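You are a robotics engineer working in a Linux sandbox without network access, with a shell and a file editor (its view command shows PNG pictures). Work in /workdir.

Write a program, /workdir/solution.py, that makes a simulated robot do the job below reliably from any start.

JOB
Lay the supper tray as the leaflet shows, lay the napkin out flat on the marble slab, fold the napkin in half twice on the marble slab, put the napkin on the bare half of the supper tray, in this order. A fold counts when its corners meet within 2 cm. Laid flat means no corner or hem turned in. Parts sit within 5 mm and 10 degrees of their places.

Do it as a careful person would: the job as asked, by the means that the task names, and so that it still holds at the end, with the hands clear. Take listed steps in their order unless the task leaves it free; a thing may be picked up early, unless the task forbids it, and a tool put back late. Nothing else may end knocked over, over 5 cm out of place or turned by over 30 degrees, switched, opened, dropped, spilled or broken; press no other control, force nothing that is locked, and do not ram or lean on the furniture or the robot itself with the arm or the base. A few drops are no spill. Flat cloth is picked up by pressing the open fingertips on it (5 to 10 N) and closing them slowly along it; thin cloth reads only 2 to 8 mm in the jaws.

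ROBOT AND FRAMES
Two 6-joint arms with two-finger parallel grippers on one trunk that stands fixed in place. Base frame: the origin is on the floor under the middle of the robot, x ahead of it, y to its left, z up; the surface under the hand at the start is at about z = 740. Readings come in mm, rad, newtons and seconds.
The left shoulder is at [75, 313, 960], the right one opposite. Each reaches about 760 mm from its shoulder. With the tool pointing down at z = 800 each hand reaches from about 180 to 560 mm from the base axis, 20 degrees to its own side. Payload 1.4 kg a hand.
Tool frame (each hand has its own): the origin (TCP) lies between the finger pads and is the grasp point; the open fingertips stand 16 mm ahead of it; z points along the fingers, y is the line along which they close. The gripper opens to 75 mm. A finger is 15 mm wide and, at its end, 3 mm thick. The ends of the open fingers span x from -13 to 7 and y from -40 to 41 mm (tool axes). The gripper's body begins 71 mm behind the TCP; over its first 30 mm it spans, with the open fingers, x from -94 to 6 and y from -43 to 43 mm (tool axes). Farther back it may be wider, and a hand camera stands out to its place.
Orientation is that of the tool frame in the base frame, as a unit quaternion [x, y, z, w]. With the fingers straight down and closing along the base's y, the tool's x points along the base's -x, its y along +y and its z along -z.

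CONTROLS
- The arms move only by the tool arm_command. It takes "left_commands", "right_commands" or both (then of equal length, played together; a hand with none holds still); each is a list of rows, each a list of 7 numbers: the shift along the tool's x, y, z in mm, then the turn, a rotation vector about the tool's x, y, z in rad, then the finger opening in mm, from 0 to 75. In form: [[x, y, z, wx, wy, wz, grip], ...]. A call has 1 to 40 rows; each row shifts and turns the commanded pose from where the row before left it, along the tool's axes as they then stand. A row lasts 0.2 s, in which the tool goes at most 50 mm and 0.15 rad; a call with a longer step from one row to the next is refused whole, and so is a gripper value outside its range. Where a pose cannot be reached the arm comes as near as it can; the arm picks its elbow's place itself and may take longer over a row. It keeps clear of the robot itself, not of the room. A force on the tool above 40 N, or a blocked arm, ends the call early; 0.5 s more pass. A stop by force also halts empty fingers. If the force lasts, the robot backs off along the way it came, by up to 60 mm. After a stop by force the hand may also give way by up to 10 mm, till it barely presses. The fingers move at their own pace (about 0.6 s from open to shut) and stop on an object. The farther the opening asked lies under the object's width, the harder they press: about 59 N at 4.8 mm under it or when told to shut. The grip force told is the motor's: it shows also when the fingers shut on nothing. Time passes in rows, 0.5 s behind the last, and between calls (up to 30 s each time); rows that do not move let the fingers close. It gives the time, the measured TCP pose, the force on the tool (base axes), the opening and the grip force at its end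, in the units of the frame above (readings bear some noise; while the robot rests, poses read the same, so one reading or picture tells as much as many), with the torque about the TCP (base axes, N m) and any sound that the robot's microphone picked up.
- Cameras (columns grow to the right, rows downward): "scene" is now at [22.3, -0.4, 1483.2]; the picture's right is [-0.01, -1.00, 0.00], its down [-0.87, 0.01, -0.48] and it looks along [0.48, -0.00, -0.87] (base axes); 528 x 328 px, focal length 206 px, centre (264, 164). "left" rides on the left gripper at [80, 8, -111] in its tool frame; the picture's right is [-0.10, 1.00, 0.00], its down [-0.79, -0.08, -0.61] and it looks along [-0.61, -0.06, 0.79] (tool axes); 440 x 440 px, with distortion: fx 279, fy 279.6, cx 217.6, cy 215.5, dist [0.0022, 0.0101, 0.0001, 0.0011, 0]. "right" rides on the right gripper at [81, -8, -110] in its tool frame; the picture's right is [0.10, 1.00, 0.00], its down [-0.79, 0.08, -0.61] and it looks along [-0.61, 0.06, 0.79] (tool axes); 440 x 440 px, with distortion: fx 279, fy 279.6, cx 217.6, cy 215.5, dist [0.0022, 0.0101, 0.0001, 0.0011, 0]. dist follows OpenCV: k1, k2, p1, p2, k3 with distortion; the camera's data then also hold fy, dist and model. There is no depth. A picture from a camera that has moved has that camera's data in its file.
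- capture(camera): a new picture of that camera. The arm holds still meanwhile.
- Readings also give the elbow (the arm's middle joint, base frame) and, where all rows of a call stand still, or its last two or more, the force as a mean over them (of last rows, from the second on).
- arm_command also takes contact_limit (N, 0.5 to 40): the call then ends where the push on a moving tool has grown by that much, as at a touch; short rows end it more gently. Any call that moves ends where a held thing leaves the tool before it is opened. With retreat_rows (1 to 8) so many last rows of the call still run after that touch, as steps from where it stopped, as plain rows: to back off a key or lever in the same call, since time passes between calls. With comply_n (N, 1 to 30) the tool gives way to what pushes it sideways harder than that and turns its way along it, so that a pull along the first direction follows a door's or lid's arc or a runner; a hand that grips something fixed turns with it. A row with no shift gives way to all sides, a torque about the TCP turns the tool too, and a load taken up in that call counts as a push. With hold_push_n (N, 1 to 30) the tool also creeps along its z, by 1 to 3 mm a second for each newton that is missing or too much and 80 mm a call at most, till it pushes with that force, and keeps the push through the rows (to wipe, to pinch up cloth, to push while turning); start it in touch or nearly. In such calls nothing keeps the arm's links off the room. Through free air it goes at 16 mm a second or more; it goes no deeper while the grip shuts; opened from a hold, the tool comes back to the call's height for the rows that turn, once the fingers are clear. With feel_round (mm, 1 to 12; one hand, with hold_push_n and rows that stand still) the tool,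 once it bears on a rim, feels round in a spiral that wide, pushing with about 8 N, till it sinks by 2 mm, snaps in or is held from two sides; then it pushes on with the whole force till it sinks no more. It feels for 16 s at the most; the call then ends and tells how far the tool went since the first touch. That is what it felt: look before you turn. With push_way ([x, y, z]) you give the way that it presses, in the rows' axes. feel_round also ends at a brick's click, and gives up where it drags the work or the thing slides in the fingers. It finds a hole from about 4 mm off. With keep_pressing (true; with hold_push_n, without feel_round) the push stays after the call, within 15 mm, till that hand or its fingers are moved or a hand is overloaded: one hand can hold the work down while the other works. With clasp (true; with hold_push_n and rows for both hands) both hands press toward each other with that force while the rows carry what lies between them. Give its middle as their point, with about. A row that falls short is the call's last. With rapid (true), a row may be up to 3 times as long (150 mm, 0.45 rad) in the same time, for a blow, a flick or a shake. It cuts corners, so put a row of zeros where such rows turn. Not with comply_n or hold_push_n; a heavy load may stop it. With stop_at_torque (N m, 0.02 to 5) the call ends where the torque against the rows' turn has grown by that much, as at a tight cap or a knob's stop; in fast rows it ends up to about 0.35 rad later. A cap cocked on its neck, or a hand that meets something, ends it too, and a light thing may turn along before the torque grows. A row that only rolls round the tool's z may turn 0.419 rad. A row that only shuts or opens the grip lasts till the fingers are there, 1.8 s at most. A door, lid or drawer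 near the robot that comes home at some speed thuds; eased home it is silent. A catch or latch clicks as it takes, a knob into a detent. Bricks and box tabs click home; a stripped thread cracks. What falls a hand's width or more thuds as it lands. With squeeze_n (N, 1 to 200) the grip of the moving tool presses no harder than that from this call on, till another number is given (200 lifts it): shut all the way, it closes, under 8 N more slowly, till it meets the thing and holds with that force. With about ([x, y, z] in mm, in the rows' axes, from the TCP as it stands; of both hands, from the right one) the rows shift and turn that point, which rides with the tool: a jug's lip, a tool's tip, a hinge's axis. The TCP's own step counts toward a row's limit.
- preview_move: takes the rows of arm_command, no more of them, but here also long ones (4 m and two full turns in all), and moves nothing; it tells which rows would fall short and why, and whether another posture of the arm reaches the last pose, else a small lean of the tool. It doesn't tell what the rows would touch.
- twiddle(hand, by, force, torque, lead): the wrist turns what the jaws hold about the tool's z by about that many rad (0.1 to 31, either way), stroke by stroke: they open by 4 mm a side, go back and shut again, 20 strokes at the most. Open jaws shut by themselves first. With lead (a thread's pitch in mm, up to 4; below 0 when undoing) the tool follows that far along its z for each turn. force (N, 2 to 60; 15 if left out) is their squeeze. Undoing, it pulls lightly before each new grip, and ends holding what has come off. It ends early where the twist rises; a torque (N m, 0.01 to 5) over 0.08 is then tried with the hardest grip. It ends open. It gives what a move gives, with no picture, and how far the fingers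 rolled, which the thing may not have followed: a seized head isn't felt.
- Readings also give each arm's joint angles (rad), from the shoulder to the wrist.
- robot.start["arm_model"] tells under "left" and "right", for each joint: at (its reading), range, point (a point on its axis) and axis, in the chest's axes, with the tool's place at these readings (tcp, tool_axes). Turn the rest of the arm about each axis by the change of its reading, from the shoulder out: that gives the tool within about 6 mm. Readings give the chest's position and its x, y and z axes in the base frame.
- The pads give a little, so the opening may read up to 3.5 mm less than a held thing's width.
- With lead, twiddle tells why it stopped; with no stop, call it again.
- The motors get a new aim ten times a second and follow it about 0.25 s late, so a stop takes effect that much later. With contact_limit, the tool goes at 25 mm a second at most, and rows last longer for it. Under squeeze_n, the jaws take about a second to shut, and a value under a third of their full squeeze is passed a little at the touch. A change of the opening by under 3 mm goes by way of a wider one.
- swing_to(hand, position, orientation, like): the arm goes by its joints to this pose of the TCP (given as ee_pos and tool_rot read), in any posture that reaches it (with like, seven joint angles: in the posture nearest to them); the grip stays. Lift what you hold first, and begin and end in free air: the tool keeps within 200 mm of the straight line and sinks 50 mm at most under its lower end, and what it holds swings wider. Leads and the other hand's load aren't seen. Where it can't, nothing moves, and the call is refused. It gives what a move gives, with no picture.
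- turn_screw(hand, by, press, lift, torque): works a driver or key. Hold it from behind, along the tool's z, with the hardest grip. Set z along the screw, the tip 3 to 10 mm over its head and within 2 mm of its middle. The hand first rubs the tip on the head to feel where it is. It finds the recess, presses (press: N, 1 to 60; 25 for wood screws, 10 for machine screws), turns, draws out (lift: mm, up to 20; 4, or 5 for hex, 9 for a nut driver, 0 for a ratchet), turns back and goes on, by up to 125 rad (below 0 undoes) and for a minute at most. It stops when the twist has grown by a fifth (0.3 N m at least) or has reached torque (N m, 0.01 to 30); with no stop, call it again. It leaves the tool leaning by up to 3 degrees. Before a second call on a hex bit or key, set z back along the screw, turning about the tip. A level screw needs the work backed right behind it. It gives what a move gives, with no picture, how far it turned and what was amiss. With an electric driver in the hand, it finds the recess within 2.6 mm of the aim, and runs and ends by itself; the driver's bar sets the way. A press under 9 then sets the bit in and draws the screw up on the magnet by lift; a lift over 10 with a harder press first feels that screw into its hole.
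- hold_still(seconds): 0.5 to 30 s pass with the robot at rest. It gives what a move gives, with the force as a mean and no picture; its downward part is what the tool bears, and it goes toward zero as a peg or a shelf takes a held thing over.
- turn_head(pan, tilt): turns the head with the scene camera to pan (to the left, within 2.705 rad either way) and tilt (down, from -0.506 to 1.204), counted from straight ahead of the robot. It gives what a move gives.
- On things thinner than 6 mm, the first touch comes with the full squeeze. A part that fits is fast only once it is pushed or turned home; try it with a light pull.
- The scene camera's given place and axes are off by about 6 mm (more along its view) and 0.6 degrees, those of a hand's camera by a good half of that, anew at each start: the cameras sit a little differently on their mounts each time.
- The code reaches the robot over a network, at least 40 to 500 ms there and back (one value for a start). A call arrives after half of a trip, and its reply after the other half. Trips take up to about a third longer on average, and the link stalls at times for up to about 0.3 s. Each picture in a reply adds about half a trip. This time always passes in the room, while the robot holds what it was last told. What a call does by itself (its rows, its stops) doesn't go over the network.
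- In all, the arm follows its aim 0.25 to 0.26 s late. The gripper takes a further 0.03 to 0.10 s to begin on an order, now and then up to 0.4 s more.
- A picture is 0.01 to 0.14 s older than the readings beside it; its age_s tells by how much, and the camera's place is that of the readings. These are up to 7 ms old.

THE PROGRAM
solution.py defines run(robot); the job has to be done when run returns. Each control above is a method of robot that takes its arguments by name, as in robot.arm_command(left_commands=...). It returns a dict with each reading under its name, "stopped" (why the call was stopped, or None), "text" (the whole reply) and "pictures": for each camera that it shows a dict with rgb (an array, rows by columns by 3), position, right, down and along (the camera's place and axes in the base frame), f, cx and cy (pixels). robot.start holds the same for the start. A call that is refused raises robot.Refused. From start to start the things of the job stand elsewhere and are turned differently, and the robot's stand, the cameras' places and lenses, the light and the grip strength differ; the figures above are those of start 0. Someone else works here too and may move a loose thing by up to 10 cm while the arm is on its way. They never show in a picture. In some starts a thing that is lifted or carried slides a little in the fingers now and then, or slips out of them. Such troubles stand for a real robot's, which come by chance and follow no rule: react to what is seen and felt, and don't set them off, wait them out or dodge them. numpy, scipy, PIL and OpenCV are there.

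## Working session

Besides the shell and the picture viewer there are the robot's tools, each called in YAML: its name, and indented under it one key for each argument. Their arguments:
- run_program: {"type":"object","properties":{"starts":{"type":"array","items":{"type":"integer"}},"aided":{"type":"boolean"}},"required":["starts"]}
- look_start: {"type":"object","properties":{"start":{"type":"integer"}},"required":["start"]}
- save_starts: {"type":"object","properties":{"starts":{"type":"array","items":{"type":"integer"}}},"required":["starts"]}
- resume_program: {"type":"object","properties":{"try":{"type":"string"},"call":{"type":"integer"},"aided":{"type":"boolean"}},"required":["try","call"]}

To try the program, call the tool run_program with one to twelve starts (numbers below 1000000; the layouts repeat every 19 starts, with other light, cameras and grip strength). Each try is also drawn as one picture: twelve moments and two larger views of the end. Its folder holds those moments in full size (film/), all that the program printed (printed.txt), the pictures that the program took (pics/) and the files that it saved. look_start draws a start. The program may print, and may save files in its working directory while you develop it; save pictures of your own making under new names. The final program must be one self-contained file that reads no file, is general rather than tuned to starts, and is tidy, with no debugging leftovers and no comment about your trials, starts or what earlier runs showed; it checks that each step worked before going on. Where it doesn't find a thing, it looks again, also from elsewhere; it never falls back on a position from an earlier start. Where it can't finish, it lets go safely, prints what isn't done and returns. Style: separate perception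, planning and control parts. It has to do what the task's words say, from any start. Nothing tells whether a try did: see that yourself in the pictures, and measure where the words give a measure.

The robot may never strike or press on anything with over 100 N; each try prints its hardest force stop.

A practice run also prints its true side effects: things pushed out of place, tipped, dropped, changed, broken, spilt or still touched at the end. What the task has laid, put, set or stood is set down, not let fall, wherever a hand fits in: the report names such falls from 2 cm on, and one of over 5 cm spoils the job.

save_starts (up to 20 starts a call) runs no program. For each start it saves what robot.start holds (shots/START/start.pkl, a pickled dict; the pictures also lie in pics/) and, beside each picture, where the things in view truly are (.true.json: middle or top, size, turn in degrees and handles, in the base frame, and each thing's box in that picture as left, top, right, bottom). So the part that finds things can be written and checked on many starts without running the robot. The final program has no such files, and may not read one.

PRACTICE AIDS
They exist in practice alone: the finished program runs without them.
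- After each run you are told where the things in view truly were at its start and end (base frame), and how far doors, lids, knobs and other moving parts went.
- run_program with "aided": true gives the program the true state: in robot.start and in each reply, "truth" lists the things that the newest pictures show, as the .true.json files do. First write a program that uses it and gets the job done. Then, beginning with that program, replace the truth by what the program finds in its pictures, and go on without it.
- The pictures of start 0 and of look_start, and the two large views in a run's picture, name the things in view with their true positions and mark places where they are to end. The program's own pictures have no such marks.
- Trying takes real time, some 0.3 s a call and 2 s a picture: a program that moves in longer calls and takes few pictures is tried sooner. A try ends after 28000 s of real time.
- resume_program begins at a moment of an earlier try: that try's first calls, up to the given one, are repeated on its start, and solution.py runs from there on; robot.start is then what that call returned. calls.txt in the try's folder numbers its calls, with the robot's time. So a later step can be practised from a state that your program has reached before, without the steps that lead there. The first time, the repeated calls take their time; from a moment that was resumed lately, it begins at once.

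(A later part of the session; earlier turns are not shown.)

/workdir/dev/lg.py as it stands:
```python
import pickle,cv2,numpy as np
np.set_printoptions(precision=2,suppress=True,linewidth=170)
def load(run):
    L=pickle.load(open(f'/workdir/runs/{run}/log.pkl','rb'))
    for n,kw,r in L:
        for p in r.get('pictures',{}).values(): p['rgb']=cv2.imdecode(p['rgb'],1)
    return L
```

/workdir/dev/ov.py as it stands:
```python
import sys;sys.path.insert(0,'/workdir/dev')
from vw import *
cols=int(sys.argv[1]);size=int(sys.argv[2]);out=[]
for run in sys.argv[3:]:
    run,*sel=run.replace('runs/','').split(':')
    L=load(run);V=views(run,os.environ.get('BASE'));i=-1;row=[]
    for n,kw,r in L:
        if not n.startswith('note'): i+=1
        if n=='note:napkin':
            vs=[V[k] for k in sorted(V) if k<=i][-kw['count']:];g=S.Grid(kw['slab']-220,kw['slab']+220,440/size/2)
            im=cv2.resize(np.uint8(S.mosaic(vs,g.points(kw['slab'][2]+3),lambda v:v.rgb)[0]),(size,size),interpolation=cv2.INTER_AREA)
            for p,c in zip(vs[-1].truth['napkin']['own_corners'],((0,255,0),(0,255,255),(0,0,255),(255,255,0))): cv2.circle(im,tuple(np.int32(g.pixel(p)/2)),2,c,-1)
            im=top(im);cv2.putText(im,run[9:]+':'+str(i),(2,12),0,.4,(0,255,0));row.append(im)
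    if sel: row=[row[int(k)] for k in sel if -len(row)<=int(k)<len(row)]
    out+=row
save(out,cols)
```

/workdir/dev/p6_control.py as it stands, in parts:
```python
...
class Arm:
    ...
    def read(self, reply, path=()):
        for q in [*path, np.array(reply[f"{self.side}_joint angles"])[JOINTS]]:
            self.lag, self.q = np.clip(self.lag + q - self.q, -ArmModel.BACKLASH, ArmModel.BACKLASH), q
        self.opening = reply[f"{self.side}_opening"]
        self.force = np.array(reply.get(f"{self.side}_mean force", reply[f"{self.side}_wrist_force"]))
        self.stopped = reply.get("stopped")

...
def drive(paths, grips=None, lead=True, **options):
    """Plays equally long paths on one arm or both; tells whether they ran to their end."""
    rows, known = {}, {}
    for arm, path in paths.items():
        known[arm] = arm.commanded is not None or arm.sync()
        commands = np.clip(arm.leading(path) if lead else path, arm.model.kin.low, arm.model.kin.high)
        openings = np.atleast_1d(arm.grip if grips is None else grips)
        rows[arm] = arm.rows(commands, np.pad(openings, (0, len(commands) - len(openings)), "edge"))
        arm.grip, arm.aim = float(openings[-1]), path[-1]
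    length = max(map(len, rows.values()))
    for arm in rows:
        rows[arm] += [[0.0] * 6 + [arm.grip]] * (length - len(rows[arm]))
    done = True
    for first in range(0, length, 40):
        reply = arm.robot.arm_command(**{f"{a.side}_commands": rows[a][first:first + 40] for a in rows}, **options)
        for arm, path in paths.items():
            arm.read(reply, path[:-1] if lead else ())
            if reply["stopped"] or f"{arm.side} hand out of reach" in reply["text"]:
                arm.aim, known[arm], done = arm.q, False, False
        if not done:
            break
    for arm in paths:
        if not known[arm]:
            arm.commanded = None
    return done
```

run_program:
  starts: [2,3,7,8,10,13,14,17,26,29,32,33]
  aided: true

```text
start 2: the program ran to its end; ended at 431 s after 198 calls; force stops 0; side effects: none; picture: runs/025_start2/film.png
truly, at the start (base frame, mm): pudding cup middle [500.0, 589.0, 767.0], turned 71.0 degrees; cream bottle middle [296.0, 707.0, 790.0], turned -2.0 degrees; cinnamon shaker middle [398.0, 712.0, 769.0], turned -132.0 degrees; pudding spoon middle [220.0, 666.0, 765.0], turned -108.0 degrees; napkin middle [332.0, 313.0, 758.0], its own corners [[353.0, 391.0, 741.0], [363.0, 266.0, 741.0], [297.0, 211.0, 741.0], [220.0, 359.0, 741.0]], 32% lying open; marble slab top [365.0, 330.0, 740.0], turned -90.0 degrees; bare half of the supper tray top [286.0, 0.0, 748.0], turned -90.0 degrees; supper tray middle [350.0, 0.0, 752.0], turned -90.0 degrees; serving board middle [309.0, 633.0, 750.0], turned -108.0 degrees
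truly, at the end (base frame, mm): pudding cup middle [500.0, 589.0, 767.0], turned 71.0 degrees; cream bottle middle [296.0, 707.0, 790.0], turned -2.0 degrees; cinnamon shaker middle [398.0, 712.0, 769.0], turned -132.0 degrees; pudding spoon middle [220.0, 666.0, 765.0], turned -108.0 degrees; napkin middle [293.0, -6.0, 753.0], its own corners [[361.0, 56.0, 749.0], [354.0, 57.0, 749.0], [349.0, 90.0, 749.0], [331.0, 57.0, 773.0]], 27% lying open; marble slab top [365.0, 330.0, 740.0], turned -90.0 degrees; bare half of the supper tray top [286.0, 0.0, 748.0], turned -90.0 degrees
truly, parts that move: left lid clip turns from 0 (shut) to 70 (open) degrees: 70 at the start, 70 to 70 on the way, 70 at the end; little cooker dial turns from 0 (shut) to 180 (open) degrees: 0 at the start, 0 to 0 on the way, 0 at the end
real time 937 cpu 19

start 3: the program ran to its end; ended at 336 s after 151 calls; force stops 0; side effects: none; picture: runs/025_start3/film.png
truly, at the start (base frame, mm): pudding cup middle [571.0, 608.0, 767.0], turned 56.0 degrees; cream bottle middle [408.0, 746.0, 759.0], turned -171.0 degrees; cinnamon shaker middle [337.0, 726.0, 755.0], turned 12.0 degrees; pudding spoon middle [305.0, 595.0, 765.0], turned -79.0 degrees; napkin middle [382.0, 313.0, 758.0], its own corners [[403.0, 391.0, 741.0], [413.0, 266.0, 741.0], [347.0, 211.0, 741.0], [270.0, 359.0, 741.0]], 32% lying open; marble slab top [415.0, 330.0, 740.0], turned -90.0 degrees; bare half of the supper tray top [336.0, 0.0, 748.0], turned -90.0 degrees; supper tray middle [400.0, 0.0, 752.0], turned -90.0 degrees; serving board middle [399.0, 609.0, 750.0], turned -79.0 degrees
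truly, at the end (base frame, mm): pudding cup middle [571.0, 608.0, 767.0], turned 56.0 degrees; cream bottle middle [408.0, 746.0, 759.0], turned -171.0 degrees; cinnamon shaker middle [337.0, 726.0, 755.0], turned 12.0 degrees; pudding spoon middle [305.0, 595.0, 765.0], turned -79.0 degrees; napkin middle [346.0, 285.0, 742.0], its own corners [[487.0, 423.0, 750.0], [212.0, 430.0, 754.0], [201.0, 143.0, 749.0], [486.0, 150.0, 756.0]], 95% lying open; marble slab top [415.0, 330.0, 740.0], turned -90.0 degrees; bare half of the supper tray top [336.0, 0.0, 748.0], turned -90.0 degrees
truly, parts that move: left lid clip turns from 0 (shut) to 70 (open) degrees: 70 at the start, 70 to 70 on the way, 70 at the end
CRASH Trouble('the napkin slipped, or a hand was stopped')
real time 597 cpu 14

start 7: the program ran to its end; ended at 389 s after 166 calls; force stops 0; side effects: none; picture: runs/025_start7/film.png
truly, at the start (base frame, mm): pudding cup middle [439.0, 498.0, 777.0], turned -133.0 degrees; cream bottle middle [298.0, 679.0, 780.0], turned -99.0 degrees; cinnamon shaker middle [463.0, 596.0, 779.0], turned 175.0 degrees; pudding spoon middle [234.0, 567.0, 765.0], turned -92.0 degrees; napkin middle [332.0, 263.0, 758.0], its own corners [[353.0, 341.0, 741.0], [363.0, 216.0, 741.0], [296.0, 161.0, 741.0], [219.0, 309.0, 741.0]], 32% lying open; marble slab top [365.0, 280.0, 740.0], turned -90.0 degrees; bare half of the supper tray top [286.0, -50.0, 748.0], turned -90.0 degrees; supper tray middle [350.0, -50.0, 752.0], turned -90.0 degrees; serving board middle [328.0, 559.0, 750.0], turned -92.0 degrees
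truly, at the end (base frame, mm): pudding cup middle [439.0, 498.0, 777.0], turned -133.0 degrees; cream bottle middle [298.0, 679.0, 780.0], turned -99.0 degrees; cinnamon shaker middle [463.0, 596.0, 779.0], turned 175.0 degrees; pudding spoon middle [234.0, 567.0, 765.0], turned -92.0 degrees; napkin middle [296.0, -55.0, 753.0], its own corners [[367.0, 13.0, 752.0], [349.0, 9.0, 756.0], [353.0, -9.0, 760.0], [364.0, 21.0, 761.0]], 26% lying open; marble slab top [365.0, 280.0, 740.0], turned -90.0 degrees; bare half of the supper tray top [286.0, -50.0, 748.0], turned -90.0 degrees
truly, parts that move: left lid clip turns from 0 (shut) to 70 (open) degrees: 70 at the start, 70 to 70 on the way, 70 at the end
real time 843 cpu 15

start 8: the program ran to its end; ended at 375 s after 164 calls; force stops 0; side effects: none; picture: runs/025_start8/film.png
truly, at the start (base frame, mm): pudding cup middle [359.0, 544.0, 767.0], turned 29.0 degrees; cinnamon shaker middle [448.0, 400.0, 779.0], turned -92.0 degrees; pudding spoon middle [258.0, 385.0, 765.0], turned -85.0 degrees; napkin middle [332.0, 113.0, 758.0], its own corners [[353.0, 191.0, 741.0], [363.0, 66.0, 741.0], [297.0, 11.0, 741.0], [220.0, 159.0, 741.0]], 32% lying open; bare half of the supper tray top [286.0, -200.0, 748.0], turned -90.0 degrees; supper tray middle [350.0, -200.0, 752.0], turned -90.0 degrees; serving board middle [352.0, 391.0, 750.0], turned -85.0 degrees
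truly, at the end (base frame, mm): pudding cup middle [359.0, 544.0, 767.0], turned 29.0 degrees; cinnamon shaker middle [448.0, 400.0, 779.0], turned -92.0 degrees; pudding spoon middle [258.0, 385.0, 765.0], turned -85.0 degrees; napkin middle [271.0, -179.0, 754.0], its own corners [[323.0, -96.0, 756.0], [316.0, -94.0, 759.0], [365.0, -253.0, 759.0], [325.0, -116.0, 755.0]], 31% lying open; marble slab top [365.0, 130.0, 740.0], turned -90.0 degrees; bare half of the supper tray top [286.0, -200.0, 748.0], turned -90.0 degrees
truly, parts that move: left lid clip turns from 0 (shut) to 70 (open) degrees: 70 at the start, 70 to 70 on the way, 70 at the end
real time 794 cpu 16

start 10: the program ran to its end; ended at 386 s after 175 calls; force stops 0; side effects: none; picture: runs/025_start10/film.png
truly, at the start (base frame, mm): pudding cup middle [523.0, 489.0, 767.0], turned -138.0 degrees; cream bottle middle [343.0, 545.0, 790.0], turned 62.0 degrees; cinnamon shaker middle [371.0, 628.0, 769.0], turned -80.0 degrees; pudding spoon middle [264.0, 494.0, 765.0], turned -99.0 degrees; napkin middle [332.0, 213.0, 758.0], its own corners [[353.0, 291.0, 741.0], [363.0, 166.0, 741.0], [297.0, 111.0, 741.0], [220.0, 259.0, 741.0]], 32% lying open; marble slab top [365.0, 230.0, 740.0], turned -90.0 degrees; bare half of the supper tray top [286.0, -100.0, 748.0], turned -90.0 degrees; supper tray middle [350.0, -100.0, 752.0], turned -90.0 degrees; serving board middle [357.0, 475.0, 750.0], turned -99.0 degrees
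truly, at the end (base frame, mm): pudding cup middle [523.0, 489.0, 767.0], turned -138.0 degrees; cream bottle middle [343.0, 545.0, 790.0], turned 62.0 degrees; cinnamon shaker middle [371.0, 628.0, 769.0], turned -80.0 degrees; pudding spoon middle [264.0, 494.0, 765.0], turned -99.0 degrees; napkin middle [287.0, -109.0, 756.0], its own corners [[364.0, -50.0, 749.0], [302.0, -88.0, 753.0], [366.0, -46.0, 761.0], [319.0, -39.0, 755.0]], 23% lying open; marble slab top [365.0, 230.0, 740.0], turned -90.0 degrees; bare half of the supper tray top [286.0, -100.0, 748.0], turned -90.0 degrees
truly, parts that move: left lid clip turns from 0 (shut) to 70 (open) degrees: 70 at the start, 70 to 70 on the way, 70 at the end
real time 851 cpu 16

start 13: the program ran to its end; ended at 351 s after 163 calls; force stops 0; side effects: none; picture: runs/025_start13/film.png
truly, at the start (base frame, mm): pudding cup middle [396.0, 541.0, 777.0], turned 153.0 degrees; cream bottle middle [331.0, 447.0, 790.0], turned 67.0 degrees; cinnamon shaker middle [176.0, 541.0, 769.0], turned 83.0 degrees; pudding spoon middle [244.0, 503.0, 765.0], turned -87.0 degrees; napkin middle [332.0, 213.0, 758.0], its own corners [[353.0, 291.0, 741.0], [363.0, 166.0, 741.0], [297.0, 111.0, 741.0], [220.0, 259.0, 741.0]], 32% lying open; marble slab top [365.0, 230.0, 740.0], turned -90.0 degrees; bare half of the supper tray top [286.0, -100.0, 748.0], turned -90.0 degrees; supper tray middle [350.0, -100.0, 752.0], turned -90.0 degrees; serving board middle [339.0, 504.0, 750.0], turned -87.0 degrees; supper tray leaflet middle [689.0, 282.0, 873.0], turned -96.0 degrees
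truly, at the end (base frame, mm): pudding cup middle [396.0, 541.0, 777.0], turned 153.0 degrees; cream bottle middle [331.0, 447.0, 790.0], turned 67.0 degrees; cinnamon shaker middle [176.0, 541.0, 769.0], turned 83.0 degrees; pudding spoon middle [244.0, 503.0, 765.0], turned -87.0 degrees; napkin middle [302.0, -93.0, 754.0], its own corners [[371.0, -34.0, 749.0], [362.0, 2.0, 749.0], [366.0, -49.0, 767.0], [363.0, -23.0, 749.0]], 27% lying open; marble slab top [365.0, 230.0, 740.0], turned -90.0 degrees; bare half of the supper tray top [286.0, -100.0, 748.0], turned -90.0 degrees
truly, parts that move: left lid clip turns from 0 (shut) to 70 (open) degrees: 70 at the start, 70 to 70 on the way, 70 at the end
real time 733 cpu 15

start 14: the program ran to its end; ended at 445 s after 192 calls; force stops 0; side effects: none; picture: runs/025_start14/film.png
truly, at the start (base frame, mm): pudding cup middle [367.0, 590.0, 777.0], turned -175.0 degrees; cream bottle middle [495.0, 648.0, 759.0], turned 96.0 degrees; cinnamon shaker middle [503.0, 511.0, 769.0], turned -60.0 degrees; pudding spoon middle [217.0, 576.0, 765.0], turned -83.0 degrees; napkin middle [332.0, 263.0, 758.0], its own corners [[353.0, 341.0, 741.0], [363.0, 216.0, 741.0], [297.0, 161.0, 741.0], [220.0, 309.0, 741.0]], 32% lying open; marble slab top [365.0, 280.0, 740.0], turned -90.0 degrees; bare half of the supper tray top [286.0, -50.0, 748.0], turned -90.0 degrees; supper tray middle [350.0, -50.0, 752.0], turned -90.0 degrees; serving board middle [311.0, 584.0, 750.0], turned -83.0 degrees
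truly, at the end (base frame, mm): pudding cup middle [367.0, 590.0, 777.0], turned -175.0 degrees; cream bottle middle [495.0, 648.0, 759.0], turned 96.0 degrees; cinnamon shaker middle [503.0, 511.0, 769.0], turned -60.0 degrees; pudding spoon middle [217.0, 576.0, 765.0], turned -83.0 degrees; napkin middle [296.0, -47.0, 752.0], its own corners [[365.0, 13.0, 749.0], [353.0, 17.0, 749.0], [364.0, 42.0, 751.0], [365.0, 18.0, 750.0]], 28% lying open; marble slab top [365.0, 280.0, 740.0], turned -90.0 degrees; bare half of the supper tray top [286.0, -50.0, 748.0], turned -90.0 degrees
truly, parts that move: left lid clip turns from 0 (shut) to 70 (open) degrees: 70 at the start, 70 to 70 on the way, 70 at the end
real time 893 cpu 18

start 17: the program ran to its end; ended at 376 s after 169 calls; force stops 0; side effects: none; picture: runs/025_start17/film.png
truly, at the start (base frame, mm): pudding cup middle [427.0, 599.0, 767.0], turned -156.0 degrees; cream bottle middle [531.0, 471.0, 790.0], turned 18.0 degrees; cinnamon shaker middle [311.0, 361.0, 769.0], turned -157.0 degrees; pudding spoon middle [311.0, 491.0, 765.0], turned -91.0 degrees; napkin middle [382.0, 163.0, 758.0], its own corners [[403.0, 241.0, 741.0], [413.0, 116.0, 741.0], [347.0, 61.0, 741.0], [270.0, 209.0, 741.0]], 32% lying open; marble slab top [415.0, 180.0, 740.0], turned -90.0 degrees; bare half of the supper tray top [336.0, -150.0, 748.0], turned -90.0 degrees; supper tray middle [400.0, -150.0, 752.0], turned -90.0 degrees; serving board middle [406.0, 486.0, 750.0], turned -91.0 degrees; supper tray leaflet middle [751.0, 83.0, 873.0], turned -85.0 degrees
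truly, at the end (base frame, mm): pudding cup middle [427.0, 599.0, 767.0], turned -156.0 degrees; cream bottle middle [531.0, 471.0, 790.0], turned 18.0 degrees; cinnamon shaker middle [311.0, 361.0, 769.0], turned -157.0 degrees; pudding spoon middle [311.0, 491.0, 765.0], turned -91.0 degrees; napkin middle [341.0, -146.0, 755.0], its own corners [[410.0, -66.0, 749.0], [382.0, -63.0, 754.0], [374.0, -103.0, 776.0], [397.0, -66.0, 753.0]], 26% lying open; marble slab top [415.0, 180.0, 740.0], turned -90.0 degrees; bare half of the supper tray top [336.0, -150.0, 748.0], turned -90.0 degrees
truly, parts that move: left lid clip turns from 0 (shut) to 70 (open) degrees: 70 at the start, 70 to 70 on the way, 70 at the end
CRASH Trouble('the napkin slipped, or a hand was stopped')
real time 803 cpu 16

start 26: the program ran to its end; ended at 396 s after 184 calls; force stops 0; side effects: none; picture: runs/025_start26/film.png
truly, at the start (base frame, mm): pudding cup middle [439.0, 498.0, 777.0], turned -133.0 degrees; cream bottle middle [298.0, 679.0, 780.0], turned -99.0 degrees; cinnamon shaker middle [463.0, 596.0, 779.0], turned 175.0 degrees; pudding spoon middle [234.0, 567.0, 765.0], turned -92.0 degrees; napkin middle [332.0, 263.0, 758.0], its own corners [[353.0, 341.0, 741.0], [363.0, 216.0, 741.0], [296.0, 161.0, 741.0], [219.0, 309.0, 741.0]], 32% lying open; marble slab top [365.0, 280.0, 740.0], turned -90.0 degrees; bare half of the supper tray top [286.0, -50.0, 748.0], turned -90.0 degrees; supper tray middle [350.0, -50.0, 752.0], turned -90.0 degrees; serving board middle [328.0, 559.0, 750.0], turned -92.0 degrees
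truly, at the end (base frame, mm): pudding cup middle [439.0, 498.0, 777.0], turned -133.0 degrees; cream bottle middle [298.0, 679.0, 780.0], turned -99.0 degrees; cinnamon shaker middle [463.0, 596.0, 779.0], turned 175.0 degrees; pudding spoon middle [234.0, 567.0, 765.0], turned -92.0 degrees; napkin middle [316.0, 45.0, 753.0], its own corners [[436.0, 178.0, 741.0], [162.0, 146.0, 755.0], [362.0, 11.0, 749.0], [329.0, -1.0, 749.0]], 60% lying open; marble slab top [365.0, 280.0, 740.0], turned -90.0 degrees; bare half of the supper tray top [286.0, -50.0, 748.0], turned -90.0 degrees
truly, parts that move: left lid clip turns from 0 (shut) to 70 (open) degrees: 70 at the start, 70 to 70 on the way, 70 at the end; little cooker dial turns from 0 (shut) to 180 (open) degrees: 0 at the start, 0 to 0 on the way, 0 at the end
real time 801 cpu 17

start 29: the program ran to its end; ended at 442 s after 186 calls; force stops 0; side effects: none; picture: runs/025_start29/film.png
truly, at the start (base frame, mm): pudding cup middle [522.0, 490.0, 767.0], turned -138.0 degrees; cream bottle middle [343.0, 545.0, 790.0], turned 62.0 degrees; cinnamon shaker middle [371.0, 628.0, 769.0], turned -80.0 degrees; pudding spoon middle [264.0, 494.0, 765.0], turned -99.0 degrees; napkin middle [332.0, 213.0, 758.0], its own corners [[353.0, 291.0, 741.0], [363.0, 166.0, 741.0], [297.0, 111.0, 741.0], [219.0, 259.0, 741.0]], 32% lying open; marble slab top [365.0, 230.0, 740.0], turned -90.0 degrees; bare half of the supper tray top [286.0, -100.0, 748.0], turned -90.0 degrees; supper tray middle [350.0, -100.0, 752.0], turned -90.0 degrees; serving board middle [357.0, 476.0, 750.0], turned -99.0 degrees
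truly, at the end (base frame, mm): pudding cup middle [522.0, 490.0, 767.0], turned -138.0 degrees; cream bottle middle [343.0, 545.0, 790.0], turned 62.0 degrees; cinnamon shaker middle [371.0, 628.0, 769.0], turned -80.0 degrees; pudding spoon middle [264.0, 494.0, 765.0], turned -99.0 degrees; napkin middle [287.0, -111.0, 756.0], its own corners [[363.0, -55.0, 751.0], [207.0, -128.0, 773.0], [367.0, -28.0, 758.0], [328.0, -24.0, 772.0]], 27% lying open; bare half of the supper tray top [286.0, -100.0, 748.0], turned -90.0 degrees
truly, parts that move: left lid clip turns from 0 (shut) to 70 (open) degrees: 70 at the start, 70 to 70 on the way, 70 at the end
real time 980 cpu 17

start 32: the program ran to its end; ended at 407 s after 182 calls; force stops 0; side effects: none; picture: runs/025_start32/film.png
truly, at the start (base frame, mm): pudding cup middle [396.0, 541.0, 777.0], turned 153.0 degrees; cream bottle middle [331.0, 447.0, 790.0], turned 68.0 degrees; cinnamon shaker middle [176.0, 541.0, 769.0], turned 83.0 degrees; pudding spoon middle [244.0, 503.0, 765.0], turned -87.0 degrees; napkin middle [332.0, 213.0, 758.0], its own corners [[353.0, 291.0, 741.0], [363.0, 166.0, 741.0], [297.0, 111.0, 741.0], [219.0, 259.0, 741.0]], 32% lying open; marble slab top [365.0, 230.0, 740.0], turned -90.0 degrees; bare half of the supper tray top [286.0, -100.0, 748.0], turned -90.0 degrees; supper tray middle [350.0, -100.0, 752.0], turned -90.0 degrees; serving board middle [339.0, 504.0, 750.0], turned -87.0 degrees; supper tray leaflet middle [689.0, 282.0, 873.0], turned -96.0 degrees
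truly, at the end (base frame, mm): pudding cup middle [396.0, 541.0, 777.0], turned 153.0 degrees; cream bottle middle [331.0, 447.0, 790.0], turned 68.0 degrees; pudding spoon middle [244.0, 503.0, 765.0], turned -87.0 degrees; napkin middle [297.0, -102.0, 752.0], its own corners [[343.0, -17.0, 753.0], [373.0, -43.0, 752.0], [373.0, -50.0, 765.0], [370.0, -37.0, 756.0]], 27% lying open; marble slab top [365.0, 230.0, 740.0], turned -90.0 degrees; bare half of the supper tray top [286.0, -100.0, 748.0], turned -90.0 degrees
truly, parts that move: left lid clip turns from 0 (shut) to 70 (open) degrees: 70 at the start, 70 to 70 on the way, 70 at the end
real time 787 cpu 16

start 33: the program ran to its end; ended at 375 s after 165 calls; force stops 0; side effects: none; picture: runs/025_start33/film.png
truly, at the start (base frame, mm): pudding cup middle [367.0, 590.0, 777.0], turned -175.0 degrees; cream bottle middle [495.0, 648.0, 759.0], turned 96.0 degrees; cinnamon shaker middle [503.0, 511.0, 769.0], turned -60.0 degrees; pudding spoon middle [217.0, 576.0, 765.0], turned -83.0 degrees; napkin middle [332.0, 263.0, 758.0], its own corners [[353.0, 341.0, 741.0], [363.0, 216.0, 741.0], [297.0, 161.0, 741.0], [220.0, 309.0, 741.0]], 32% lying open; marble slab top [365.0, 280.0, 740.0], turned -90.0 degrees; bare half of the supper tray top [286.0, -50.0, 748.0], turned -90.0 degrees; serving board middle [311.0, 584.0, 750.0], turned -83.0 degrees; supper tray middle [350.0, -50.0, 752.0], turned -90.0 degrees
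truly, at the end (base frame, mm): pudding cup middle [367.0, 590.0, 777.0], turned -175.0 degrees; cinnamon shaker middle [501.0, 524.0, 769.0], turned -59.0 degrees; napkin middle [287.0, -64.0, 757.0], its own corners [[323.0, 3.0, 749.0], [247.0, -38.0, 758.0], [367.0, 12.0, 751.0], [361.0, -12.0, 750.0]], 24% lying open; marble slab top [365.0, 280.0, 740.0], turned -90.0 degrees; bare half of the supper tray top [286.0, -50.0, 748.0], turned -90.0 degrees
truly, parts that move: left lid clip turns from 0 (shut) to 70 (open) degrees: 70 at the start, 70 to 70 on the way, 70 at the end; little cooker dial turns from 0 (shut) to 180 (open) degrees: 0 at the start, 0 to 0 on the way, 0 at the end
CRASH Trouble('the napkin slipped, or a hand was stopped')
real time 804 cpu 15
```

```bash
cd /workdir; for s in 2 3 7 8 10 13 14 17 26 29 32 33; do echo == $s $(grep -h 'variant\|TROUB' runs/025_start$s/out.txt | cut -c1-50); done; grep -h -B1 -A1 pressed runs/025_start{2,3,14,29,32}/out.txt | tr -s ' ' | sed 's/LOOK.*\] \[/LOOK [/' | head -40; python3 - <<'E'
import sys;sys.path.insert(0,'dev')
from lg import *
for s in (3,17,33):
    c=[l for l in load(f'025_start{s}') if not l[0].startswith('note')]
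    for i,l in enumerate(c):
        if l[2].get('stopped') or 'out of reach' in l[2].get('text',''): print(s,i,l[2]['stopped'],l[2]['text'][:150].replace('\n',' '))
E
python3 dev/ov.py 8 225 025_start{2,7,8,10,13,14,26,29,32}:-4:-3:-2:-1 025_start{17,33}:-4:-3:-2:-1
```

```text
== 2 37 variant 1
== 3 37 variant 9 143 TROUBLE the fingers closed on nothing except Trouble as t: P('TROUBLE',t);W.put_down
== 7 37 variant 4
== 8 37 variant 11
== 10 37 variant 2
== 13 37 variant 7
== 14 37 variant 6
== 17 37 variant 5
== 26 37 variant 3 130 TROUBLE the napkin can't be reached there 136 TROUBLE the napkin can't be reached there
== 29 37 variant 0
== 32 37 variant 10 138 TROUBLE the fingers closed on nothing
== 33 37 variant 8
104 LOOK [508 439 8 243 393 10 252 123 1 538 165 17] 0.97 757.0
110 pressed 1 [528 180 1] [508 439 8 243 393 10 252 123 1 535 163 10] 0.97 755.0
111 patted [508 439 8 243 393 10 252 123 1 538 163 11] 0.97 755.0
117 pressed 2 [493 440 2] [508 441 0 243 393 10 252 123 1 538 163 11] 0.97 755.0
118 patted [508 439 9 243 393 10 252 123 1 538 163 11] 0.97 755.0
124 pressed 3 [234 409 4] [508 439 8 235 397 4 252 123 1 538 163 12] 0.98 752.0
125 patted [508 439 8 239 397 15 252 123 1 538 163 12] 0.97 755.0
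--
101 LOOK [495 415 11 220 417 15 208 138 13 487 150 20] 0.93 760.0
107 pressed 0 [226 148 1] [495 415 11 219 417 15 203 134 2 486 149 20] 0.93 760.0
108 patted [495 415 11 219 417 15 205 135 6 486 149 20] 0.93 760.0
114 pressed 1 [489 149 1] [495 415 11 219 417 15 205 135 6 494 136 9] 0.94 755.0
115 patted [495 415 11 219 417 15 205 135 6 492 141 16] 0.93 756.0
121 pressed 2 [478 414 1] [496 419 0 219 417 15 205 135 6 492 141 16] 0.94 756.0
122 patted [496 415 10 219 417 15 205 135 6 492 141 16] 0.93 756.0
128 pressed 3 [225 405 3] [496 415 10 216 419 15 205 135 6 492 141 16] 0.94 756.0
129 patted [496 415 10 218 419 16 205 135 6 492 141 16] 0.94 756.0
--
105 LOOK [502 397 2 226 372 16 240 82 5 515 117 15] 0.95 756.0
111 pressed 1 [526 124 2] [502 397 2 226 372 16 240 82 5 524 112 0] 0.95 756.0
112 patted [502 397 2 226 372 16 240 82 5 522 113 11] 0.96 756.0
118 pressed 3 [223 369 3] [502 397 2 215 372 7 240 82 5 522 113 11] 0.96 752.0
119 patted [502 397 2 220 373 13 240 82 5 522 113 11] 0.96 755.0
--
101 LOOK [414 389 23 190 301 1 238 38 1 503 130 18] 0.86 766.0
107 pressed 1 [511 138 -1] [414 389 23 190 301 1 238 38 1 503 132 11] 0.86 766.0
108 patted [414 389 23 190 301 1 238 38 1 507 130 10] 0.87 766.0
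113 pressed 2 [406 386 -1] [415 386 10 190 301 1 238 38 1 507 130 10] 0.87 766.0
114 patted [411 389 21 190 301 1 239 38 1 507 132 11] 0.87 765.0
--
83 LOOK [242 333 7 244 51 6 537 62 3 515 325 18] 0.94 758.0
89 pressed 2 [510 335 0] [242 333 7 244 51 6 537 62 3 521 338 1] 0.95 752.0
90 patted [242 333 7 244 51 6 537 62 3 521 334 10] 0.95 752.0
96 pressed 3 [237 324 0] [242 335 0 244 51 6 537 62 3 521 334 10] 0.95 752.0
97 patted [242 334 7 244 51 6 537 62 3 521 334 10] 0.95 752.0
3 141 None time_s: 313.2 left_ee_pos: [224.7, 367.0, 755.8] left_tool_rot: [-0.698, 0.716, 0.0, -0.01] left_wrist_force: [-1.8, 0.6, 15.9] left_wrist_torque: [0.
3 148 None time_s: 323.2 left_ee_pos: [211.7, 373.1, 756.9] left_tool_rot: [-0.703, 0.711, 0.009, -0.015] left_wrist_force: [0.4, -0.8, 4.5] left_wrist_torque: [
17 165 None time_s: 360.4 left_ee_pos: [341.2, -211.9, 790.6] left_tool_rot: [-0.031, 0.965, -0.259, -0.026] left_wrist_force: [-2.6, 1.6, -2.0] left_wrist_torque
33 161 None time_s: 359.4 left_ee_pos: [288.3, -137.9, 792.1] left_tool_rot: [0.019, 0.991, -0.107, -0.08] left_wrist_force: [-0.7, 0.9, -2.0] left_wrist_torque: 
```

View /workdir/tmp/a.png

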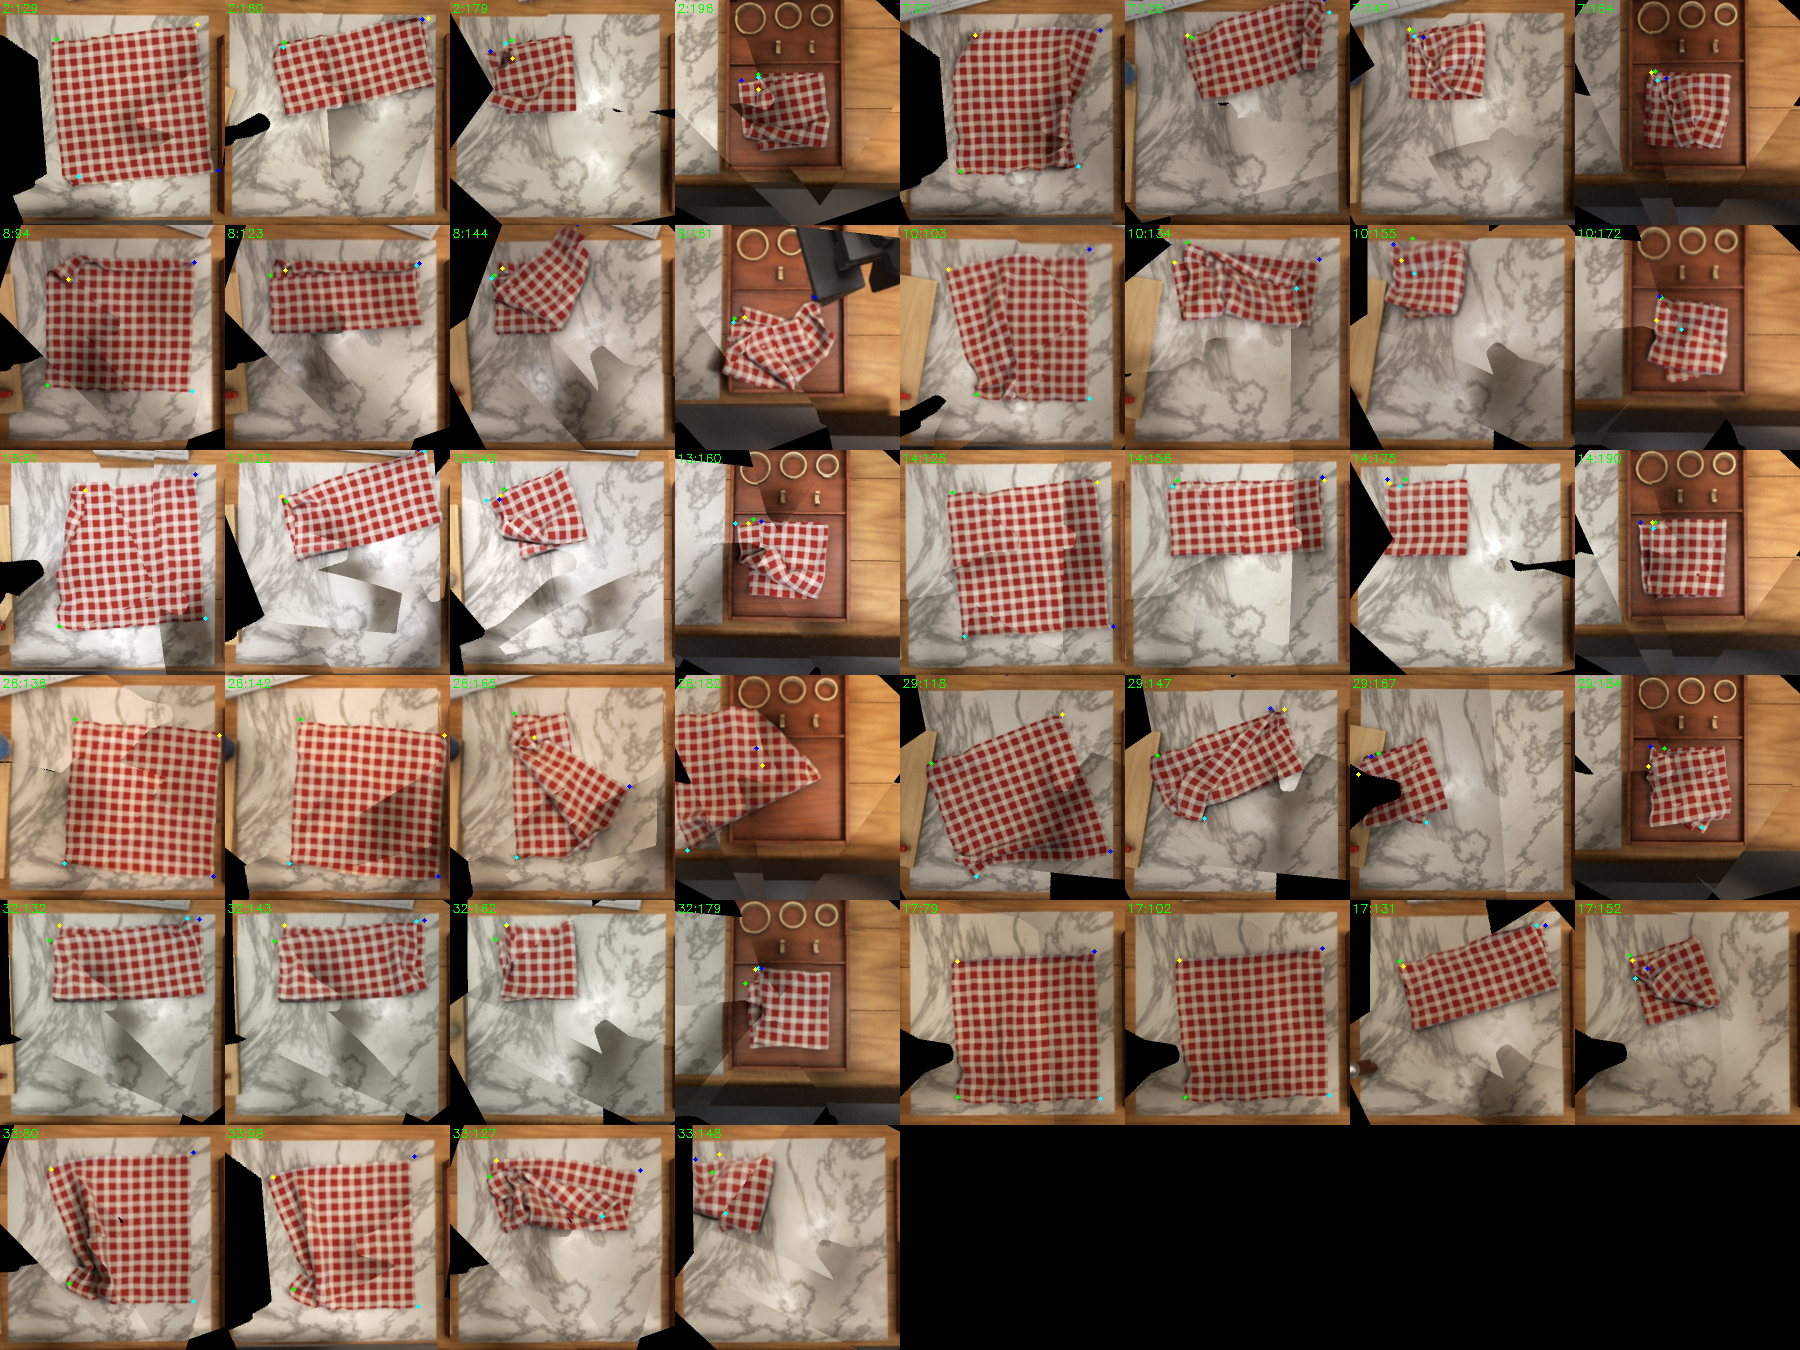

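```bash
cd /workdir
cat > dev/fl.py <<'E'
# compact fold logs: corners relative to c0
import sys,re,numpy as np
for r in sys.argv[2:]:
    L=open(f'runs/{r}/out.txt').read().split('\n');print('==',r,L[1]);on=False
    for i,l in enumerate(L):
        if i+1<len(L) and 'apex' in L[i+1]: on=True
        m=re.match(r'(.*) \[([-\d ]+)\] ([\d.]+) ([\d.]+)$',l)
        if on and m and re.search(sys.argv[1],l):
            c=np.array(m[2].split(),int).reshape(4,3);h=re.sub(r' +',' ',m[1]).replace('[ ','[')
            if 'LOOK' in h: h=h[:h.rfind('[')]
            print(h,'|',*c[0],'|',' | '.join('%d %d %d'%(*(p-c[0])[:2],p[2]) for p in c[1:]),'|',m[3][1:],int(float(m[4]))-740)
E
python3 dev/fl.py . 025_start{14,2,17,32}; python3 dev/fl.py 'pinch|apex|pull 10|LOOK' 025_start{13,8,7}
```

```text
== 025_start14 37 variant 6
134 pinch [(1.7, 86, -14), (2.0, 92, 15)] [245 333 10 255 142 10] | 500 391 2 | -252 -11 24 | -260 -300 22 | 13 -283 12 | .89 25
135 apex [321 348 85 336 151 92] far [259. 258.] moved [-11. 1.] | 504 390 2 | -178 2 97 | -174 -293 102 | 7 -282 11 | .66 107
138 low [457 361 18 472 161 19] | 509 390 2 | -41 14 29 | -16 -269 31 | 0 -282 11 | .52 31
139 pull -4 [476 363 12 486 164 7] | 512 391 2 | -26 14 22 | -7 -256 31 | 12 -275 11 | .5 31
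140 pull 10 [491 366 12 500 167 18] | 526 396 2 | -25 13 23 | -5 -272 26 | -5 -282 12 | .49 28
142 landed [491 366 12 500 167 18] [86, 116] | 526 396 2 | -25 13 23 | -5 -272 26 | -5 -282 12 | .49 28
148 swept [529 373 10 534 176 19] | 525 398 2 | -14 12 1 | 14 -277 11 | 6 -282 10 | .51 15
156 LOOK 0.51 [140 296 149 295]  | 526 397 2 | -13 11 2 | 6 -284 10 | 0 -287 9 | .51 15
162 pinch [(3.5, 4, 0)] [455 137 3] | 526 389 2 | -14 10 1 | 0 -280 11 | -8 -280 9 | .48 17
163 apex [451 217 77] far [265.] moved [-8. -9.] | 526 389 2 | -14 10 1 | -1 -196 86 | -10 -197 83 | .35 90
165 low [445 369 21] | 526 389 2 | -14 11 2 | -7 -42 37 | -16 -45 28 | .24 37
166 pull -4 [448 385 15] | 526 390 2 | -14 10 2 | -7 -29 35 | -15 -33 25 | .24 35
167 pull 10 [448 399 14] | 527 391 2 | -14 11 2 | -6 -16 35 | -15 -20 25 | .23 35
168 landed [448 399 14] [4] | 527 391 2 | -14 11 2 | -6 -16 35 | -15 -20 25 | .23 35
170 swept [445 436 0] | 526 391 1 | -13 11 1 | 1 36 1 | -7 32 3 | .28 18
175 LOOK 0.28 [150 165 145 159]  | 527 391 1 | -14 11 1 | 0 36 1 | -8 32 4 | .28 18
181 pinch [(2.0, 0, 0)] [450 287 8] | 527 390 1 | -14 10 1 | -3 35 1 | -8 21 3 | .27 24
183 landed [287 -102 24] [0] | 365 13 9 | -12 4 9 | 0 29 10 | -3 12 12 | .27 35
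185 swept [289 -128 22] | 365 13 9 | -12 4 9 | -1 29 11 | 0 4 10 | .29 35
190 LOOK 0.26 [151 164 146 140]  | 365 13 9 | -12 4 9 | -1 29 11 | 0 5 10 | .28 32
== 025_start2 37 variant 1
138 pinch [(1.6, 94, -4), (2.0, 96, 15)] [250 380 12 265 170 13] | 506 434 8 | -242 -30 18 | -234 -303 10 | 23 -276 12 | .9 26
139 apex [324 395 85 348 180 98] far [258. 257.] moved [-1. -12.] | 508 433 8 | -169 -16 88 | -158 -288 92 | 19 -276 12 | .64 112
142 low [460 409 18 482 189 22] | 507 434 8 | -34 -3 19 | -24 -279 14 | 22 -278 10 | .49 31
143 pull -4 [477 412 13 495 195 19] | 508 434 9 | -21 9 13 | -12 -275 11 | 25 -278 9 | .5 27
144 pull 10 [489 411 11 508 194 8] | 509 433 8 | -10 9 12 | 6 -275 4 | 37 -270 10 | .49 24
146 landed [489 411 11 508 194 8] [94, 122] | 509 433 8 | -10 9 12 | 6 -275 4 | 37 -270 10 | .49 24
152 swept [527 417 1 547 200 16] | 508 434 8 | -10 2 1 | 43 -266 20 | 42 -275 10 | .5 20
160 LOOK 0.49 [140 300 140 286]  | 501 434 8 | -9 2 1 | 46 -270 22 | 47 -281 8 | .5 22
166 pinch [(2.3, 4, 0)] [488 180 6] | 503 426 8 | -7 8 1 | 45 -264 16 | 28 -261 7 | .47 30
167 apex [469 256 77] far [269.] moved [-8. -3.] | 503 426 8 | -7 8 1 | 31 -160 90 | 6 -185 89 | .36 105
169 low [433 413 20] | 504 427 5 | -7 10 1 | -29 24 30 | -39 -45 12 | .24 53
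170 pull -4 [431 428 14] | 505 427 3 | -7 11 1 | -26 35 11 | -42 -29 22 | .25 47
171 pull 10 [429 442 14] | 506 430 3 | -6 11 1 | -22 42 10 | -47 -21 20 | .26 48
172 landed [429 442 14] [3] | 506 430 3 | -6 11 1 | -22 42 10 | -47 -21 20 | .26 48
174 swept [420 476 16] | 506 430 2 | -6 11 1 | -22 41 1 | -36 -2 34 | .27 34
179 LOOK 0.27 [155 176 128 149]  | 506 430 2 | -6 11 1 | -22 41 1 | -36 -2 34 | .27 34
185 pinch [(2.5, 2, 0)] [440 326 11] | 506 427 3 | -7 8 1 | -17 39 1 | -36 -4 31 | .25 31
187 landed [288 -56 21] [0] | 361 56 9 | -7 1 9 | -12 33 9 | -31 -1 33 | .26 38
191 swept [289 -79 21] | 361 56 9 | -7 1 9 | -12 34 9 | -30 1 33 | .27 38
196 LOOK 0.24 [142 163 138 142]  | 361 56 9 | -7 1 9 | -12 34 9 | -30 1 33 | .27 38
== 025_start17 37 variant 5
111 pinch [(1.5, -88, 9), (1.9, 88, 14)] [264 245 10 274 39 7] | 274 271 32 | -8 -261 14 | 263 -264 1 | 240 18 16 | .88 32
112 apex [344 258 84 358 41 89] far [255. 258.] moved [-3. -4.] | 356 279 108 | -4 -268 95 | 181 -272 1 | 158 10 16 | .6 108
115 low [471 269 17 492 49 20] | 482 291 39 | 2 -272 25 | 55 -284 1 | 32 -2 16 | .48 39
116 pull -4 [490 269 11 508 48 7] | 502 287 33 | -5 -267 12 | 47 -276 2 | 13 1 16 | .46 33
117 pull 10 [503 270 10 523 56 14] | 510 294 31 | 3 -267 20 | 41 -282 2 | 6 -4 16 | .44 32
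119 landed [503 270 10 523 56 14] [-88, 90] | 510 294 31 | 3 -267 20 | 41 -282 2 | 6 -4 16 | .44 32
125 swept [542 270 2 563 63 14] | 523 303 5 | 60 -269 22 | 63 -286 1 | -9 -9 11 | .49 22
131 LOOK 0.46 [141 287 132 288]  | 515 304 6 | 70 -269 21 | 71 -287 1 | -10 -8 10 | .48 21
137 pinch [(1.9, 10, 25)] [541 36 5] | 528 289 3 | 36 -267 37 | 42 -252 10 | -11 -6 9 | .45 37
138 apex [509 116 75] far [244.] moved [-16. -17.] | 528 290 2 | 5 -176 105 | 13 -172 80 | -11 -7 9 | .35 105
140 low [477 220 18] | 527 290 2 | -33 -48 43 | -18 -62 26 | -10 -6 8 | .26 51
141 pull -4 [474 234 12] | 527 291 1 | -37 -36 37 | -21 -50 21 | -10 -6 8 | .26 48
142 pull 10 [470 247 11] | 527 292 2 | -41 -25 35 | -26 -39 18 | -10 -6 8 | .25 47
143 landed [470 247 11] [7] | 527 292 2 | -41 -25 35 | -26 -39 18 | -10 -6 8 | .25 47
147 swept [457 283 14] | 526 293 1 | -45 -12 8 | -25 -34 23 | -10 -6 8 | .25 45
152 LOOK 0.24 [140 140 140 153]  | 526 293 1 | -45 -12 8 | -25 -34 23 | -10 -6 8 | .25 45
158 pinch [(1.5, 20, 0)] [488 151 3] | 527 299 1 | -45 -14 9 | -26 -41 24 | -11 -6 7 | .25 48
160 landed [340 -204 24] [3] | 410 -58 9 | -29 2 14 | -36 -38 36 | -13 -1 13 | .25 52
164 swept [338 -227 28] | 410 -66 9 | -28 3 14 | -36 -37 36 | -12 0 13 | .26 53
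== 025_start32 37 variant 10
112 pinch [(1.4, 90, -10), (1.6, 91, 19)] [259 283 12 260 104 9] | 238 326 9 | 47 -238 32 | 283 -276 3 | 280 3 11 | .88 32
113 apex [338 295 85 343 108 93] far [258. 245.] moved [-2. -15.] | 299 328 80 | 73 -248 105 | 223 -278 3 | 220 1 11 | .67 106
116 low [469 299 16 452 110 23] | 464 344 3 | 11 -260 40 | 58 -294 3 | 55 -15 11 | .53 40
117 pull -4 [491 301 10 468 114 20] | 491 349 1 | 1 -266 36 | 30 -299 3 | 36 -21 9 | .5 36
118 pull 10 [505 301 12 485 114 22] | 508 350 3 | -1 -268 38 | 13 -300 3 | 29 -23 9 | .49 38
120 landed [505 301 12 485 114 22] [90, 93] | 508 350 3 | -1 -268 37 | 13 -300 3 | 29 -23 9 | .49 38
126 swept [543 304 10 520 120 17] | 505 354 4 | 43 -271 11 | 42 -295 1 | 30 -20 8 | .49 19
132 LOOK 0.49 [143 277 144 294]  | 505 354 4 | 43 -271 11 | 42 -295 1 | 30 -20 8 | .49 19
138 pinch [(0.0, 3, 4)] [465 80 3] | 504 354 4 | 44 -275 7 | 40 -294 1 | 31 -20 8 | .48 18
143 LOOK 0.49 [147 282 143 283]  | 504 354 4 | 39 -279 6 | 41 -294 1 | 31 -20 8 | .48 22
149 pinch [(2.3, 2, 4)] [466 83 6] | 504 354 4 | 40 -277 11 | 35 -294 1 | 31 -20 8 | .47 26
150 apex [460 164 78] far [252.] moved [0. 0.] | 504 354 4 | 37 -177 88 | 32 -210 77 | 31 -20 8 | .34 105
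152 low [455 291 20] | 504 354 4 | 26 -41 22 | 30 -59 25 | 31 -19 8 | .26 43
153 pull -4 [456 305 16] | 505 357 5 | 28 -34 21 | 31 -53 27 | 30 -20 7 | .26 40
154 pull 10 [458 319 16] | 506 361 6 | 30 -25 21 | 32 -43 28 | 29 -21 8 | .25 39
155 landed [458 319 16] [2] | 506 361 6 | 30 -25 21 | 32 -43 28 | 29 -21 8 | .25 39
157 swept [455 355 7] | 507 361 5 | 30 -21 10 | 28 -22 23 | 28 -22 8 | .26 24
162 LOOK 0.23 [146 136 135 143]  | 507 361 5 | 30 -21 10 | 28 -22 23 | 28 -22 8 | .26 24
168 pinch [(10.8, 4, 0)] [464 228 7] | 502 365 5 | 32 -19 8 | 30 -22 19 | 30 -19 7 | .24 27
170 landed [289 -158 26] [2] | 343 -17 12 | 30 -23 14 | 29 -28 25 | 27 -19 15 | .24 44
174 swept [292 -180 31] | 343 -17 13 | 30 -25 13 | 30 -32 25 | 27 -19 16 | .27 27
179 LOOK 0.24 [139 139 133 159]  | 343 -17 13 | 30 -26 12 | 30 -33 25 | 27 -20 16 | .27 27
== 025_start13 37 variant 7
100 pinch [(1.6, 91, -15), (1.8, 93, 14)] [259 286 11 271 98 8] | 261 338 18 | -5 -277 2 | 276 -272 1 | 244 -56 5 | .83 27
101 apex [336 290 84 353 99 90] far [255. 264.] moved [-6. 2.] | 338 341 85 | 0 -279 82 | 201 -277 1 | 164 -6 24 | .64 102
106 pull 10 [498 283 12 527 88 4] | 487 330 16 | 48 -281 5 | 98 -256 9 | 14 12 15 | .47 26
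122 LOOK 0.5 [152 297 134 292]  | 485 330 17 | 98 -270 13 | 101 -259 8 | 9 10 16 | .49 24
128 pinch [(2.6, 14, 15)] [525 70 4] | 492 322 15 | 64 -260 35 | 74 -264 8 | 7 12 12 | .46 35
129 apex [498 150 75] far [265.] moved [-9. -7.] | 492 323 16 | 40 -172 105 | 41 -188 84 | 7 11 12 | .35 105
133 pull 10 [455 324 13] | 506 343 1 | -24 -9 47 | -17 -28 35 | -10 8 2 | .23 47
143 LOOK 0.23 [142 159 134 130]  | 507 343 1 | -21 35 2 | -19 11 20 | -11 8 1 | .26 36
149 pinch [(9.8, 18, 0)] [473 224 4] | 514 344 1 | -20 35 2 | -19 10 19 | -12 8 1 | .24 36
160 LOOK 0.26 [154 181 148 129]  | 371 -34 9 | -9 36 9 | -5 -15 27 | -8 11 9 | .27 51
== 025_start8 37 variant 11
103 pinch [(1.7, 82, -15), (1.9, 90, 14)] [288 209 10 283 29 8] | 300 253 20 | -36 -264 8 | 197 -287 19 | 172 -34 2 | .8 27
104 apex [369 216 86 365 23 88] far [226. 222.] moved [-5. -14.] | 379 261 94 | -31 -279 89 | 118 -295 19 | 94 -42 1 | .55 103
109 pull 10 [471 215 12 460 23 14] | 481 261 22 | -40 -280 15 | 16 -295 19 | -7 -42 1 | .48 29
123 LOOK 0.47 [127 283 147 289]  | 486 261 1 | 20 -286 12 | 23 -292 19 | 10 -30 15 | .5 20
129 pinch [(1.7, 5, 9)] [454 -1 3] | 486 261 1 | -6 -280 16 | 25 -287 20 | 10 -30 15 | .49 20
130 apex [448 80 77] far [261.] moved [0. 0.] | 486 261 1 | -9 -184 97 | 24 -290 19 | 10 -30 15 | .45 97
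134 pull 10 [448 251 13] | 486 262 1 | -9 -1 33 | 100 -163 6 | 12 -20 8 | .33 37
144 LOOK 0.32 [276 280 97 130]  | 486 262 1 | -5 6 2 | 100 -161 5 | 14 -14 2 | .33 36
150 pinch [(2.7, -9, 5)] [517 100 9] | 488 255 1 | -3 5 2 | 104 -171 5 | 15 -15 2 | .31 45
161 LOOK 0.27 [182 218 125 128]  | 323 -96 16 | -7 2 19 | 42 -157 19 | 2 -20 15 | .31 39
== 025_start7 37 variant 4
106 pinch [(1.6, 89, -15), (2.2, 77, 19)] [266 353 9 275 183 10] | 269 387 20 | 0 -239 1 | 251 -279 5 | 245 -35 29 | .76 33
107 apex [345 352 84 356 169 95] far [243. 269.] moved [-5. 5.] | 348 385 95 | 4 -244 72 | 182 -278 4 | 163 -33 29 | .57 119
112 pull 10 [483 331 13 538 144 11] | 485 364 24 | 33 -245 10 | 100 -254 4 | 30 14 14 | .43 32
126 LOOK 0.44 [155 296 146 241]  | 512 370 5 | 49 -269 1 | 74 -261 2 | 3 8 14 | .44 27
132 pinch [(2.2, -11, 4)] [516 132 8] | 514 367 5 | 41 -262 29 | 53 -252 17 | 3 9 14 | .41 32
133 apex [490 210 76] far [243.] moved [-5. -5.] | 516 366 5 | 20 -172 103 | 27 -174 83 | 3 8 14 | .31 103
137 pull 10 [457 341 15] | 525 377 6 | -21 -27 48 | -15 -46 36 | 2 4 14 | .24 48
147 LOOK 0.26 [154 163 134 144]  | 526 378 5 | -13 -5 13 | -15 -22 19 | 1 6 13 | .26 33
153 pinch [(11.0, 1, 0)] [473 254 4] | 528 375 6 | -15 -5 9 | -12 -21 13 | -1 5 13 | .24 30
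164 LOOK 0.25 [137 153 149 152]  | 367 13 12 | -18 -4 16 | -14 -22 20 | -3 8 21 | .26 37
```

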